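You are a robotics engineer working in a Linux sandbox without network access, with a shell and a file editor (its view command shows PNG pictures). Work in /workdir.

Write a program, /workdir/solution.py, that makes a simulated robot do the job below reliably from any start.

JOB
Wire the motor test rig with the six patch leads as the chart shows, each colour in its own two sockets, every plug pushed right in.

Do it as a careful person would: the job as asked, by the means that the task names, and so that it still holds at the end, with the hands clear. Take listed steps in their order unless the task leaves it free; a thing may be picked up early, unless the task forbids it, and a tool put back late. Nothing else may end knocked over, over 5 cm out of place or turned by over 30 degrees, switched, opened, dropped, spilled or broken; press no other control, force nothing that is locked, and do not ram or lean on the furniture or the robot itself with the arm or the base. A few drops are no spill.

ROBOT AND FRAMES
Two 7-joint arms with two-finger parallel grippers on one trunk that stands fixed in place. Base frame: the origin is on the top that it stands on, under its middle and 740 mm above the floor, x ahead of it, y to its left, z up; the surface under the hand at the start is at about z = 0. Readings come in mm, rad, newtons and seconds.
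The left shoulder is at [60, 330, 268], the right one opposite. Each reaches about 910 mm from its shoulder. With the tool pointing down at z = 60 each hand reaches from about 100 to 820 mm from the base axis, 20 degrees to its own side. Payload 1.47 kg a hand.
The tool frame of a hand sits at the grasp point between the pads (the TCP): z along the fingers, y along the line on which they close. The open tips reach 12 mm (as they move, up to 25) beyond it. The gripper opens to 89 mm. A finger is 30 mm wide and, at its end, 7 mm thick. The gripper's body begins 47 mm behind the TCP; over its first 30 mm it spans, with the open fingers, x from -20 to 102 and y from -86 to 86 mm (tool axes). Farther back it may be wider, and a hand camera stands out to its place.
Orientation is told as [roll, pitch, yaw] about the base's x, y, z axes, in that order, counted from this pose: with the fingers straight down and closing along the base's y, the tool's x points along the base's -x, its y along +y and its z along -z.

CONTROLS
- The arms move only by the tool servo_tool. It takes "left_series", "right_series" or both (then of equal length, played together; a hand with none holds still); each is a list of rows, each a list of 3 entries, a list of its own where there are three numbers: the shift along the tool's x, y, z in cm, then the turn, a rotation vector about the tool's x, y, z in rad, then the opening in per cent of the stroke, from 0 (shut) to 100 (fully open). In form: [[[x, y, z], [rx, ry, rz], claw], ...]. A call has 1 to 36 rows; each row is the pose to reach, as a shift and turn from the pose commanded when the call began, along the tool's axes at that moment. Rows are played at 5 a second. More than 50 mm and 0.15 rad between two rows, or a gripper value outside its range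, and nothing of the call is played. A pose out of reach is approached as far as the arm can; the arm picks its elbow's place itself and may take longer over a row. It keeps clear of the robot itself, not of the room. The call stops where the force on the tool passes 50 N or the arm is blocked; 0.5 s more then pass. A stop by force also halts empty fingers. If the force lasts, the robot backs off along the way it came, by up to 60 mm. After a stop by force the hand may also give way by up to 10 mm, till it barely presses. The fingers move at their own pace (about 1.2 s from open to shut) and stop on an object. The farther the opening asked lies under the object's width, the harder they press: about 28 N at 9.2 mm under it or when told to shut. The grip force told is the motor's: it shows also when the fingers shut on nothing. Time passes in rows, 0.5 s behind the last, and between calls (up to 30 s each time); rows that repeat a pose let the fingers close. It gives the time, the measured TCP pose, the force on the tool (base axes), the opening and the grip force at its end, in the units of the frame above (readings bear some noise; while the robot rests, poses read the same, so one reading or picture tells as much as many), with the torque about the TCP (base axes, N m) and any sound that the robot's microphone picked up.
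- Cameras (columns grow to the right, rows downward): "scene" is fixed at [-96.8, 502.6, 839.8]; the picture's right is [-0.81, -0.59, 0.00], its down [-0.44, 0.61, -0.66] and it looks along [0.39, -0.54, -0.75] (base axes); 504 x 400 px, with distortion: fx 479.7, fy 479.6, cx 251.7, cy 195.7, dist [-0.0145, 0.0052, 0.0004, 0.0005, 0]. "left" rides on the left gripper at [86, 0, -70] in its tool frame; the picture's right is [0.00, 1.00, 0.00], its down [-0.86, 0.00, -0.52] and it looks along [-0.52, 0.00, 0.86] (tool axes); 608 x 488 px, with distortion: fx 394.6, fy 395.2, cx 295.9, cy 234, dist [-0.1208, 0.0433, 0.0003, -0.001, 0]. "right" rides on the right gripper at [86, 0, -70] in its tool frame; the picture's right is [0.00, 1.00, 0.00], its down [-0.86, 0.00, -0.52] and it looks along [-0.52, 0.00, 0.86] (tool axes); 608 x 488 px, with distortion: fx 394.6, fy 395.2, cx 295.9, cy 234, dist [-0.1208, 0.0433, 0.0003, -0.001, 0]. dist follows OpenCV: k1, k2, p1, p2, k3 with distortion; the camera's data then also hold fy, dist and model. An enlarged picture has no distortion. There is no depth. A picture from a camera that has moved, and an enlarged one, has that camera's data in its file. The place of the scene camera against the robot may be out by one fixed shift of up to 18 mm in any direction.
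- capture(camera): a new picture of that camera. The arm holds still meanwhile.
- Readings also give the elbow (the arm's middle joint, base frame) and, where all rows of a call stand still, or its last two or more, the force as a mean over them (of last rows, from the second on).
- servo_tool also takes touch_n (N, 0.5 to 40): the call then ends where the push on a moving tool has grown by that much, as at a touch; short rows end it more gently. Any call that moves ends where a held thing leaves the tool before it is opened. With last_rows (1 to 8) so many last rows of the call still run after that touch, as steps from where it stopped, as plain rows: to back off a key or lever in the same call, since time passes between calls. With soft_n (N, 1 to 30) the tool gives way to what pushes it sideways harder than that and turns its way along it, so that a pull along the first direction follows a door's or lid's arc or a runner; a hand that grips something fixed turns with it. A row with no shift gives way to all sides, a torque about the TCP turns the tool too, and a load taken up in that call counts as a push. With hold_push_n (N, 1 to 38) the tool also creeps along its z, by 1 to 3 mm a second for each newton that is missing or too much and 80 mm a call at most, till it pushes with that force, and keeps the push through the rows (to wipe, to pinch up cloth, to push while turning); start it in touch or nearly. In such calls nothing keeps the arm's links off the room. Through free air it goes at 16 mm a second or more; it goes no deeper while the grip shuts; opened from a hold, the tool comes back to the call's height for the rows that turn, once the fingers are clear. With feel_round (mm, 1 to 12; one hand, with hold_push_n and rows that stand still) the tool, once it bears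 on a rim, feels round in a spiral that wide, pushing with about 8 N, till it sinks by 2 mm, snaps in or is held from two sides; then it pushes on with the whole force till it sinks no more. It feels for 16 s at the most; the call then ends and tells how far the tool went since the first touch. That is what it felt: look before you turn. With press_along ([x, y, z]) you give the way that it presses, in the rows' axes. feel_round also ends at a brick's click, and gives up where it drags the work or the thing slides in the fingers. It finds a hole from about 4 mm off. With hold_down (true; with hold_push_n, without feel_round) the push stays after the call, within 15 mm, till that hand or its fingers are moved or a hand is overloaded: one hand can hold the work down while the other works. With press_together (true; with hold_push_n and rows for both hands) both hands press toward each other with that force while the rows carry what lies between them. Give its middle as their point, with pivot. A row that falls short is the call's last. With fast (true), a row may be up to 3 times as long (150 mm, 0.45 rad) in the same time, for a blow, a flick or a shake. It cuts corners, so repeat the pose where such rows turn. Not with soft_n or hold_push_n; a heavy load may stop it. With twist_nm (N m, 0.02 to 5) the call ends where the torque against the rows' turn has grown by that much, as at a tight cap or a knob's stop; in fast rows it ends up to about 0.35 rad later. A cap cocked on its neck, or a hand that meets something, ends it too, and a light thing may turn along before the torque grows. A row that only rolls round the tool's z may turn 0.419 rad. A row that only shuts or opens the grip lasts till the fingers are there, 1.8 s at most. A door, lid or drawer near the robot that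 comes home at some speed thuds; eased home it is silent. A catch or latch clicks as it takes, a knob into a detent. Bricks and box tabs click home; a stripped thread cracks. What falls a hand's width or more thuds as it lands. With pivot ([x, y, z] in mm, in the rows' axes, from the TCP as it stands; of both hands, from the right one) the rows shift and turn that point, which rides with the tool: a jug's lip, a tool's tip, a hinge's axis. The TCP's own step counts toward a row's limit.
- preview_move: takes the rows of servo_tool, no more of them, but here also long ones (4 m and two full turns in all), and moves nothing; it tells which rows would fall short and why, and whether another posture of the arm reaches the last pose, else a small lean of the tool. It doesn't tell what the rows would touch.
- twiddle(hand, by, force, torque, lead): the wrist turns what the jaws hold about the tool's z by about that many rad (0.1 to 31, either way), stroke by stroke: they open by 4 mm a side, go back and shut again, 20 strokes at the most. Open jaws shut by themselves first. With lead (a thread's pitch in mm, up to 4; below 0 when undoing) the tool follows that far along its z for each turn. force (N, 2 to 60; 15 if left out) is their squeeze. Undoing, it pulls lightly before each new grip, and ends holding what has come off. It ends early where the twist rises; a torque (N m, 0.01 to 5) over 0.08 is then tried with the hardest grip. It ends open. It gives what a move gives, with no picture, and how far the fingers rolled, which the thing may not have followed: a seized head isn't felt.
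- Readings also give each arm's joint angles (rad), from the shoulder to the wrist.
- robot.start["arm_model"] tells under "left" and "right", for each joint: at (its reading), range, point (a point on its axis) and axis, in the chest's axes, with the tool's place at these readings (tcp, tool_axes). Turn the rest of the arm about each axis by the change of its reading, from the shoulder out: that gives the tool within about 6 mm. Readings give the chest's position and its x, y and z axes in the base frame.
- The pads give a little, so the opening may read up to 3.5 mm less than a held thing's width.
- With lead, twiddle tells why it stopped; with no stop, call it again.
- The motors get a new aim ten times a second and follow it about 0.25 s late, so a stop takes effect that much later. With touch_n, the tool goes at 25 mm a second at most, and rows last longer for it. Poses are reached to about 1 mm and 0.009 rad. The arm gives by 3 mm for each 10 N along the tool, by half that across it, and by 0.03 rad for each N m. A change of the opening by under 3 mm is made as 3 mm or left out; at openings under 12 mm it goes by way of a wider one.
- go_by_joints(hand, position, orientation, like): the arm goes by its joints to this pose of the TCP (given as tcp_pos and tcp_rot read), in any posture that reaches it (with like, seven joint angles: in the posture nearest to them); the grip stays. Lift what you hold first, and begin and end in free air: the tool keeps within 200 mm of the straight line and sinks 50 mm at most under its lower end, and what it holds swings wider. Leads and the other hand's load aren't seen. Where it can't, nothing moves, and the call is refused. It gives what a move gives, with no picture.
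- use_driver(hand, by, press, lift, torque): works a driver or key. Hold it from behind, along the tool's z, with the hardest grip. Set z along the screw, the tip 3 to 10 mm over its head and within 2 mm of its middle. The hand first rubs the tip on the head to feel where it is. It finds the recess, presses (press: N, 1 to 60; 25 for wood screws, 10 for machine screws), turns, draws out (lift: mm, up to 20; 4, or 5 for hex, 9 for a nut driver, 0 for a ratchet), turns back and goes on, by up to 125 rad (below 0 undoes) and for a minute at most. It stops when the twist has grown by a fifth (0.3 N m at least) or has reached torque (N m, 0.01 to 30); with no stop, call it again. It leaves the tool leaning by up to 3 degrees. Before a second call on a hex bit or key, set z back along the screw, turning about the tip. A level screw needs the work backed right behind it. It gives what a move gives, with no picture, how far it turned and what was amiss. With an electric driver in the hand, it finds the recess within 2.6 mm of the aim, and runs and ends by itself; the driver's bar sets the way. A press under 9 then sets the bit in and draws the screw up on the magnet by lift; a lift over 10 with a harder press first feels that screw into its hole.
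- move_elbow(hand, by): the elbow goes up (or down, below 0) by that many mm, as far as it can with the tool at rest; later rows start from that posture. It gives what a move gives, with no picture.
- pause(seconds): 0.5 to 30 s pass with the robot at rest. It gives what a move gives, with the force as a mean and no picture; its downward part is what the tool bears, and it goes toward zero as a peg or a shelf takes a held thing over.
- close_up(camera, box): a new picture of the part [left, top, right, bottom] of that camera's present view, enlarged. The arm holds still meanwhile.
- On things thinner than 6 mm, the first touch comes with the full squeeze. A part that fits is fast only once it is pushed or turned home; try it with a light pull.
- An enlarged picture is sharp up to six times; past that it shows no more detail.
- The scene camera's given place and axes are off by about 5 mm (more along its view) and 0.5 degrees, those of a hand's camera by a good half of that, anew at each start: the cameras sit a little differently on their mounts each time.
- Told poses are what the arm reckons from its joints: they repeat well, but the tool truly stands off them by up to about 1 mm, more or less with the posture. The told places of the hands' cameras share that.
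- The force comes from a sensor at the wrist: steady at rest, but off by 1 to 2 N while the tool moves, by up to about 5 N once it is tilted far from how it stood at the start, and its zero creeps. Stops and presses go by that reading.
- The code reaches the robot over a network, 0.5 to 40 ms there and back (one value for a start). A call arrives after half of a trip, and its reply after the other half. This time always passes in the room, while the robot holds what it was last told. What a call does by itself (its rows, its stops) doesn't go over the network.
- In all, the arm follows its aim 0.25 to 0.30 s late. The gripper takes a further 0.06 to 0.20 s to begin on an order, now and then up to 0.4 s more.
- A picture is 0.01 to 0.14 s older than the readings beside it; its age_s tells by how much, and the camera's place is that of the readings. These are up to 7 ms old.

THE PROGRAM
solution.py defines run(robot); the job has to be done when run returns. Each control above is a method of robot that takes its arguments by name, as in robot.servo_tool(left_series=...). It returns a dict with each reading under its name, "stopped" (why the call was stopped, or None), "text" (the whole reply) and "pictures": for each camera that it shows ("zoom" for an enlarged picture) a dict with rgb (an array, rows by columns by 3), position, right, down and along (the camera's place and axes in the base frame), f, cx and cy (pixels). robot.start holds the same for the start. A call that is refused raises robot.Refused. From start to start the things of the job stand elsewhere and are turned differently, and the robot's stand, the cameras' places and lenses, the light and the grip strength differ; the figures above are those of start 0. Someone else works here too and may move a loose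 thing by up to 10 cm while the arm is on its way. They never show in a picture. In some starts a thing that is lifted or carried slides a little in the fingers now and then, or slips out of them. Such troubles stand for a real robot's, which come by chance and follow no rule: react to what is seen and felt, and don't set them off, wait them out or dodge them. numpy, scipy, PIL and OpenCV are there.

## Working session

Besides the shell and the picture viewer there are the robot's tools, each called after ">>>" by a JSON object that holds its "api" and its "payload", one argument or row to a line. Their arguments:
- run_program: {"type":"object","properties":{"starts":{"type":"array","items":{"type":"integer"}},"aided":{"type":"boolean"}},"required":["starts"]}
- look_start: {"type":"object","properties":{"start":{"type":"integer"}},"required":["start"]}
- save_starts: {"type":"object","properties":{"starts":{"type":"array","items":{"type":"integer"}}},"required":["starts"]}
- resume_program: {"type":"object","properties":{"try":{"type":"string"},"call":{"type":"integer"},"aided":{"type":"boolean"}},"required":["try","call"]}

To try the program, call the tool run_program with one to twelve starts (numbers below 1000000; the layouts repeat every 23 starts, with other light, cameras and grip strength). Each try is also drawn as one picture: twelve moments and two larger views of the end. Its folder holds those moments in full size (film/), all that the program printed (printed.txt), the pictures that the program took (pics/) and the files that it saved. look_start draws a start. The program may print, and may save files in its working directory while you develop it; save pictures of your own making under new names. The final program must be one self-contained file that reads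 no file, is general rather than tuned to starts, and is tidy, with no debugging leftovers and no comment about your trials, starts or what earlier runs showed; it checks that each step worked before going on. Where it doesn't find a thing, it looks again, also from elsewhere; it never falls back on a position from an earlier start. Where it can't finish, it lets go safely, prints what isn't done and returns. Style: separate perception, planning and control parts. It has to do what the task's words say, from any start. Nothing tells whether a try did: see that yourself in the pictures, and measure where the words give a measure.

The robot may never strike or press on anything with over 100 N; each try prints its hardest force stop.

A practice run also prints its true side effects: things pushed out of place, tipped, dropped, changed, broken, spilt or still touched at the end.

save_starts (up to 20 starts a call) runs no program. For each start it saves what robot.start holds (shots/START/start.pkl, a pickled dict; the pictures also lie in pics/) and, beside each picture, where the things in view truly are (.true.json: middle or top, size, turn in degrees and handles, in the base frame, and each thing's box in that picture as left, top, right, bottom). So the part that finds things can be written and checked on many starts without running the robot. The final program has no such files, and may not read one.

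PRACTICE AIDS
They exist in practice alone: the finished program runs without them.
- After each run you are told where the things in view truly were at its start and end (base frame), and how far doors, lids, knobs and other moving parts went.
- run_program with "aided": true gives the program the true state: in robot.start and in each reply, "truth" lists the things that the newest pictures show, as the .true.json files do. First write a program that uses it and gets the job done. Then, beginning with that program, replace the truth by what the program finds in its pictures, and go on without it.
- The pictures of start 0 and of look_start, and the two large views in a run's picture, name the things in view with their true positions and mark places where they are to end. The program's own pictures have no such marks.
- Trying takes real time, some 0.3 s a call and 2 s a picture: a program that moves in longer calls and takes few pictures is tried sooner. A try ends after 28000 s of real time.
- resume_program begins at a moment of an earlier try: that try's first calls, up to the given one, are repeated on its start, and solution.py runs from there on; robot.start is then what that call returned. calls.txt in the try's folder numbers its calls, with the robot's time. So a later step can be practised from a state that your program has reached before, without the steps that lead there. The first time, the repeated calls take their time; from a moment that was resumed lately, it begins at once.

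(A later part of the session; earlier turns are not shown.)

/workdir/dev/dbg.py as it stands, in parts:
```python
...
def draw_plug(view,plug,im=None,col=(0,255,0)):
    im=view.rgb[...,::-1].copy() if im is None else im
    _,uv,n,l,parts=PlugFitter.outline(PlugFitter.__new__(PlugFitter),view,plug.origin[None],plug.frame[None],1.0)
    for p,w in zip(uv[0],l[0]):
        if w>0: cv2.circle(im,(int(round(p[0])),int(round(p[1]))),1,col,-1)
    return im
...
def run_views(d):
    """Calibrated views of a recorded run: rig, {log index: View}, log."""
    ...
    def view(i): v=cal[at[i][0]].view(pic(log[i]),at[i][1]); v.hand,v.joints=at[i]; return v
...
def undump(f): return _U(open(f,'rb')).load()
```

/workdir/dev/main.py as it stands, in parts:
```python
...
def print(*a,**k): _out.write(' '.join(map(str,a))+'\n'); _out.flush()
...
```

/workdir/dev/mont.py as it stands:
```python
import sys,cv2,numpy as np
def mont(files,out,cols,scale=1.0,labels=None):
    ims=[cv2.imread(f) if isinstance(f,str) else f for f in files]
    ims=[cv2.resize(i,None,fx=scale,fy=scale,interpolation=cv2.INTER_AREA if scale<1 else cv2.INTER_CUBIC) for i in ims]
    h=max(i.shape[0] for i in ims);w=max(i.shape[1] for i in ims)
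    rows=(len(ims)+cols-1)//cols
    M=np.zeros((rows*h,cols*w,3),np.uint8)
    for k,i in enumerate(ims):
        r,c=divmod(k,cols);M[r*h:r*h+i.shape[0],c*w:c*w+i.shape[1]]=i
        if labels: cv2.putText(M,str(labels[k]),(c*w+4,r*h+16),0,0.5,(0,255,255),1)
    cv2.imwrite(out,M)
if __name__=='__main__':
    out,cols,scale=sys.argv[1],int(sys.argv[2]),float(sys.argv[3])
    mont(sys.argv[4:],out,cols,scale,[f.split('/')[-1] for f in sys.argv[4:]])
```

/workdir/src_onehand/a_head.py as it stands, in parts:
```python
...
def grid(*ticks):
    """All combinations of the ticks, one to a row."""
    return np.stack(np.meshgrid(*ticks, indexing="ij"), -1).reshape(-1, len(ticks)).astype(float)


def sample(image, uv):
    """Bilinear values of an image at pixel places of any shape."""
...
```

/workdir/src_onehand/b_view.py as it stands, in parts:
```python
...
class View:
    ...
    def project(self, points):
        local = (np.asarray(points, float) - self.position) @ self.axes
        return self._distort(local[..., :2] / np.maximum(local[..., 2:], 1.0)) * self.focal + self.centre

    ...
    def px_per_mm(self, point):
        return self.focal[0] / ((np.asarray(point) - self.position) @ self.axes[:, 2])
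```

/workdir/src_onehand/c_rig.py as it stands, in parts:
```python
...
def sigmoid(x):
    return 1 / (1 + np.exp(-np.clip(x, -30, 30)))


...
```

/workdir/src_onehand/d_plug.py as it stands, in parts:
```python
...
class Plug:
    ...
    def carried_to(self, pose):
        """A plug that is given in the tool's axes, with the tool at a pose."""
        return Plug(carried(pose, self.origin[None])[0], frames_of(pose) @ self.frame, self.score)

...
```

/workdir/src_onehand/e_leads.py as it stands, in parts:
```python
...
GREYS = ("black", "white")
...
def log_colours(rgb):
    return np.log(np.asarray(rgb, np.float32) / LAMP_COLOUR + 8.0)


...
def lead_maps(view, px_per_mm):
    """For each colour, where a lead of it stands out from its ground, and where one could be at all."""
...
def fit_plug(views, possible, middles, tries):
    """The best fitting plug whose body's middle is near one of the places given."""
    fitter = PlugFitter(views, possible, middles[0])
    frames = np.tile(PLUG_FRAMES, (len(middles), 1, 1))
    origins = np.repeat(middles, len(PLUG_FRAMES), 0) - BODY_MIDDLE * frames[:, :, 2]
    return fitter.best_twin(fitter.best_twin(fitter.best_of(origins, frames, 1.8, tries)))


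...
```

View /workdir/view/a.png

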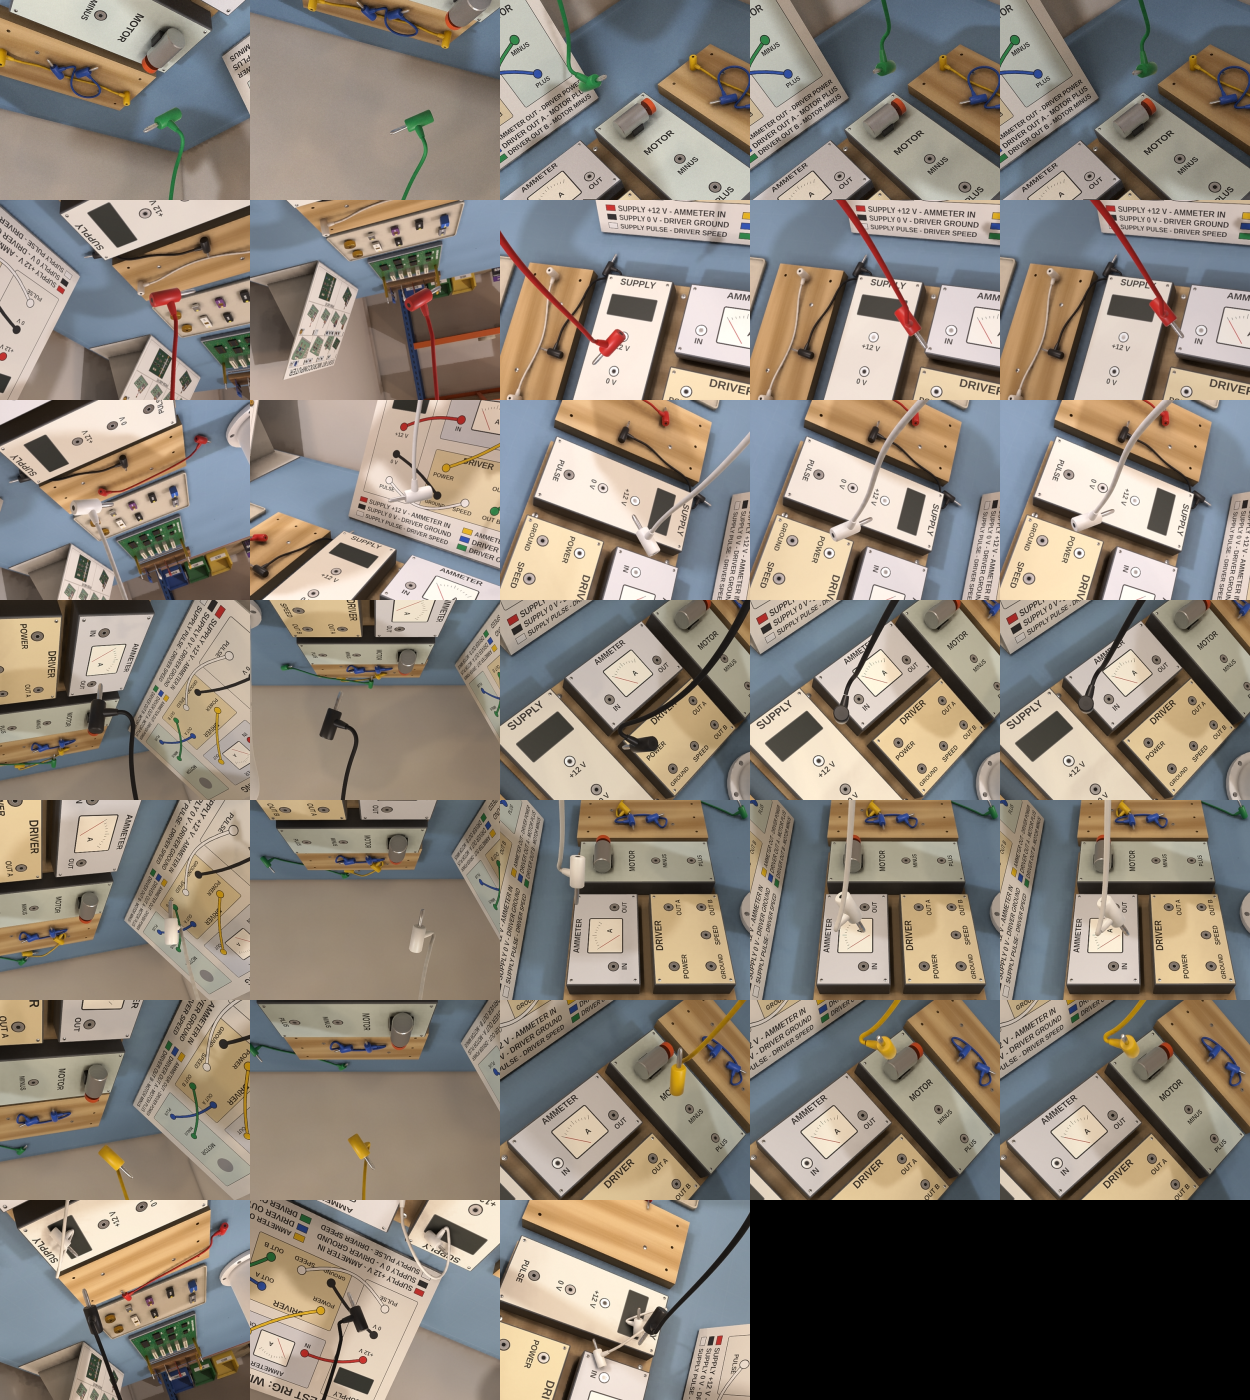

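```bash
cd /workdir; cat > dev/t.py <<'E'
from dbg import *
rows=[]
for f in sorted(glob.glob('/workdir/runs/032_start*/hang_*.pkl')):
    d=os.path.dirname(f); h=undump(f); rig,view,log=run_views(d)
    V=[view(i) for t,i in h['rec']]; T=[t for t,i in h['rec']]
    def ov(a,b):
        g=lambda v: cv2.cvtColor(v.rgb,cv2.COLOR_RGB2GRAY)
        return np.dstack([g(a),g(b),g(b)])
    def diff(a,b): return (np.abs(cv2.GaussianBlur(a.rgb,(0,0),1.5).astype(int)-cv2.GaussianBlur(b.rgb,(0,0),1.5)).max(-1)>20).sum()
    print(f[-30:],'still',diff(V[0],V[1]),'spun',[diff(V[k],V[-1]) for k in range(4,len(V)-1)], round(V[0].px_per_mm(h['spot']),2))
    if len(V)>5: rows.append(np.hstack([cv2.resize(x,(250,200),interpolation=cv2.INTER_AREA) for x in [ov(V[0],V[1])]+[ov(V[k],V[-1]) for k in range(4,8)]]))
cv2.imwrite('/workdir/view/a.png',np.vstack(rows[:4]))
E
cd dev; python3 t.py
```

```text
runs/032_start0/hang_green.pkl still 8760 spun [np.int64(6243), np.int64(1057), np.int64(1), np.int64(0)] 2.73
r/runs/032_start0/hang_red.pkl still 15737 spun [np.int64(49843), np.int64(3238), np.int64(234438), np.int64(1)] 2.73
runs/032_start0/hang_white.pkl still 2923 spun [np.int64(15153), np.int64(3387), np.int64(0), np.int64(0)] 2.73
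uns/032_start12/hang_black.pkl still 20611 spun [np.int64(9581), np.int64(101667), np.int64(107436), np.int64(118130)] 2.72
uns/032_start12/hang_white.pkl still 44242 spun [np.int64(11700), np.int64(972), np.int64(0), np.int64(0)] 2.72
ns/032_start12/hang_yellow.pkl still 20718 spun [np.int64(6494), np.int64(0), np.int64(0), np.int64(0)] 2.73
uns/032_start20/hang_black.pkl still 2302 spun [] 2.73
runs/032_start20/hang_blue.pkl still 226637 spun [np.int64(7299), np.int64(2361), np.int64(0), np.int64(285)] 2.74
runs/032_start3/hang_green.pkl still 13647 spun [np.int64(10491), np.int64(5396), np.int64(0), np.int64(231362)] 2.73
r/runs/032_start3/hang_red.pkl still 11276 spun [np.int64(9594), np.int64(3030), np.int64(0), np.int64(0)] 2.73
runs/032_start3/hang_white.pkl still 9897 spun [np.int64(6120), np.int64(1136), np.int64(0), np.int64(0)] 2.73
runs/032_start6/hang_green.pkl still 5620 spun [np.int64(8099), np.int64(3471), np.int64(0), np.int64(23128)] 2.73
runs/032_start6/hang_white.pkl still 3034 spun [np.int64(3742), np.int64(0), np.int64(0), np.int64(1399)] 2.74
```

View /workdir/view/a.png

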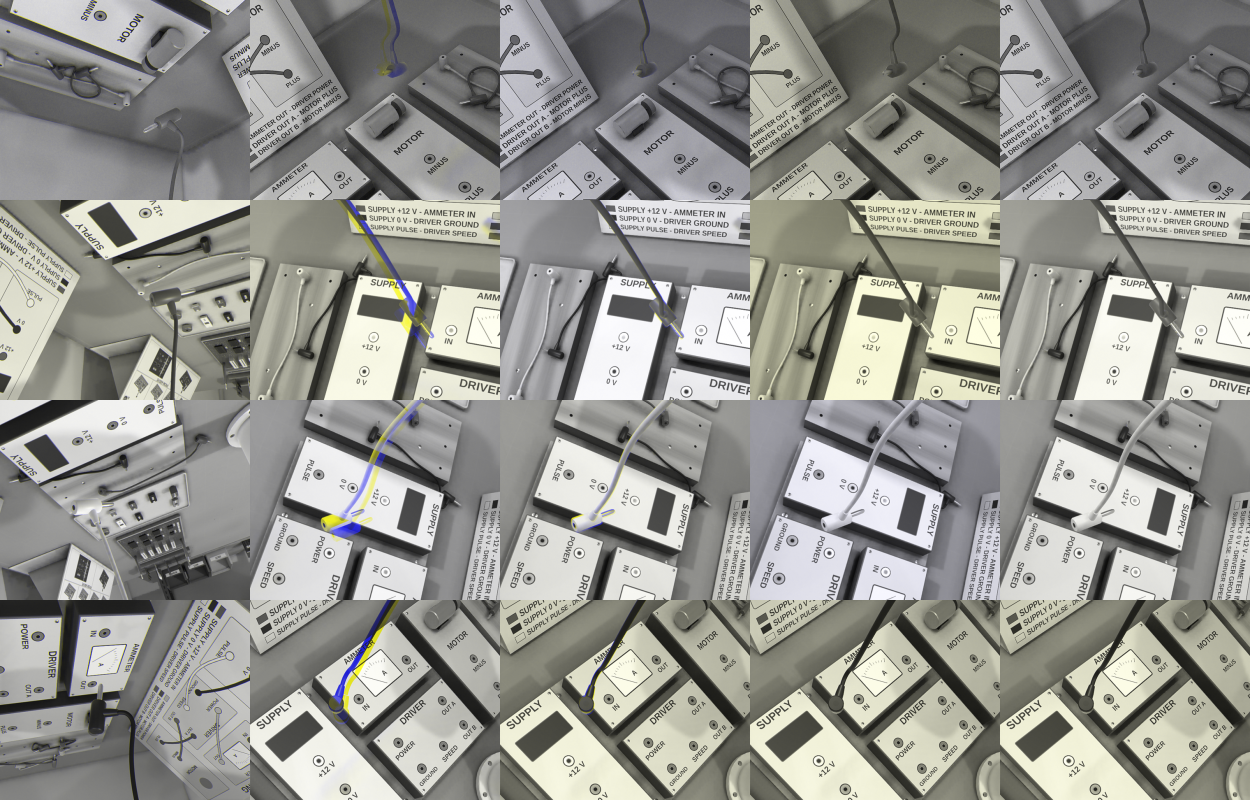

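```bash
cd /workdir; cat > dev/t.py <<'E'
from dbg import *
rows=[]; out={}
for f in sorted(glob.glob('/workdir/runs/032_start*/hang_*.pkl')):
    d=os.path.dirname(f); h=undump(f); rig,view,log=run_views(d); c=h['colour']
    V=[view(i) for t,i in h['rec']]; views=V[1:4]; spot=h['spot']
    poss=[lead_maps(v,v.px_per_mm(spot))[1][c] for v in views]; sal=[p.copy() for p in poss]
    if len(V)>5:
        a,b=(log_colours(cv2.GaussianBlur(v.rgb,(0,0),1.0)) for v in (V[3],V[-1])); dd=a-b; dd-=np.median(dd,(0,1))
        sal[2]=sal[2]*sigmoid((np.abs(dd).max(-1)-0.06)/0.015)
    pts=spot+grid(np.arange(-75,76,2.5),np.arange(-75,76,2.5),np.arange(-30,70,2.5)); merit=np.ones(len(pts))
    for v,im in zip(views,sal):
        merit*=sample(cv2.GaussianBlur(im,(0,0),5*v.px_per_mm(spot)),v.project(pts))+0.05
    best=None; t=time.time()
    for k in range(4 if c in GREYS else 1):
        m=pts[merit.argmax()]; merit[np.linalg.norm(pts-m,axis=1)<10]=0
        p=fit_plug(views,poss,np.vstack([m,m+3*np.eye(3),m-3*np.eye(3)]),10)
        if best is None or p.evidence>best.evidence: best=p
    p=best; out[f]=p; top=h['held'].carried_to(h['pose'])
    print(f[-26:],'score %.2f'%p.score,'off',(p.middle-top.boot_end).round(),'span %.0f'%np.linalg.norm(p.origin-top.origin),'tilt %.0f'%np.degrees(p.tilt),'boot %.0f'%np.degrees(np.arcsin(p.boot[2])),'top boot %.0f'%np.degrees(np.arcsin(top.boot[2])),p.slides.ravel().round(1),'%.0fs'%(time.time()-t))
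    ims=[]
    for v in views:
        im=draw_plug(v,p); u=v.project(p.middle).astype(int); im=cv2.copyMakeBorder(im,100,100,100,100,0); ims.append(im[u[1]+20:u[1]+180,u[0]+20:u[0]+180])
    rows.append(np.hstack(ims))
pickle.dump({f:(p.origin,p.frame,p.score) for f,p in out.items()},open('/workdir/dev/hung.pkl','wb'))
rows+=[rows[0]*0]*(-len(rows)%3)
cv2.imwrite('/workdir/view/a.png',np.vstack([np.hstack(rows[k:k+3]) for k in range(0,len(rows),3)]))
E
cd dev; python3 t.py
```

```text
/032_start0/hang_green.pkl score 0.73 off [  40.    9. -173.] span 184 tilt 124 boot 51 top boot -13 [ 0.2  0.2 -0.2  0.   0.   0.3] 2s
ns/032_start0/hang_red.pkl score 0.72 off [ -38.   -1. -175.] span 185 tilt 71 boot 68 top boot -0 [-0.1 -0.1  0.2  0.1 -0.2 -0.1] 2s
/032_start0/hang_white.pkl score 0.29 off [  12.  -15. -158.] span 154 tilt 131 boot 8 top boot 20 [-0.2  0.9 -0.2  0.7 -0.3  0.2] 6s
032_start12/hang_black.pkl score 0.72 off [ -36.   23. -159.] span 177 tilt 22 boot 22 top boot -24 [-0.2  0.2  0.1  0.2 -0.3  0.1] 6s
032_start12/hang_white.pkl score 0.22 off [  70.  -26. -118.] span 151 tilt 63 boot -44 top boot -0 [ 0.1  0.2  0.  -0.   0.1  0.1] 6s
32_start12/hang_yellow.pkl score 0.64 off [ -16.  -32. -144.] span 148 tilt 146 boot -13 top boot -13 [0.3 0.1 0.1 0.2 0.  0.3] 2s
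032_start20/hang_black.pkl score 0.71 off [  30.   -8. -175.] span 183 tilt 44 boot 43 top boot -5 [ 0.4 -0.   0.   0.   0.1  0.3] 6s
/032_start20/hang_blue.pkl score 0.70 off [   9.  -41. -167.] span 174 tilt 123 boot 57 top boot -7 [ 0.2 -0.1 -0.4  0.1 -0.1  0.1] 2s
/032_start3/hang_green.pkl score 0.73 off [  38.    9. -174.] span 185 tilt 86 boot 82 top boot -6 [0.3 0.4 0.6 0.1 0.2 0.1] 2s
ns/032_start3/hang_red.pkl score 0.74 off [  41.   -2. -174.] span 177 tilt 84 boot 84 top boot 20 [ 0.1  0.1  0.1 -0.1 -0.3 -0.1] 2s
/032_start3/hang_white.pkl score 0.66 off [ -40.    9. -159.] span 172 tilt 38 boot 29 top boot 0 [-0.2  0.3  0.4  0.4 -0.4 -0.5] 7s
/032_start6/hang_green.pkl score 0.72 off [ -39.   -2. -178.] span 189 tilt 121 boot 57 top boot -17 [-0.1 -0.4  0.1  0.2  0.1 -0.2] 2s
/032_start6/hang_white.pkl score 0.60 off [ -41.   -3. -172.] span 178 tilt 133 boot 44 top boot -0 [-0.   0.2  0.1 -0.   0.4 -0.2] 7s
```

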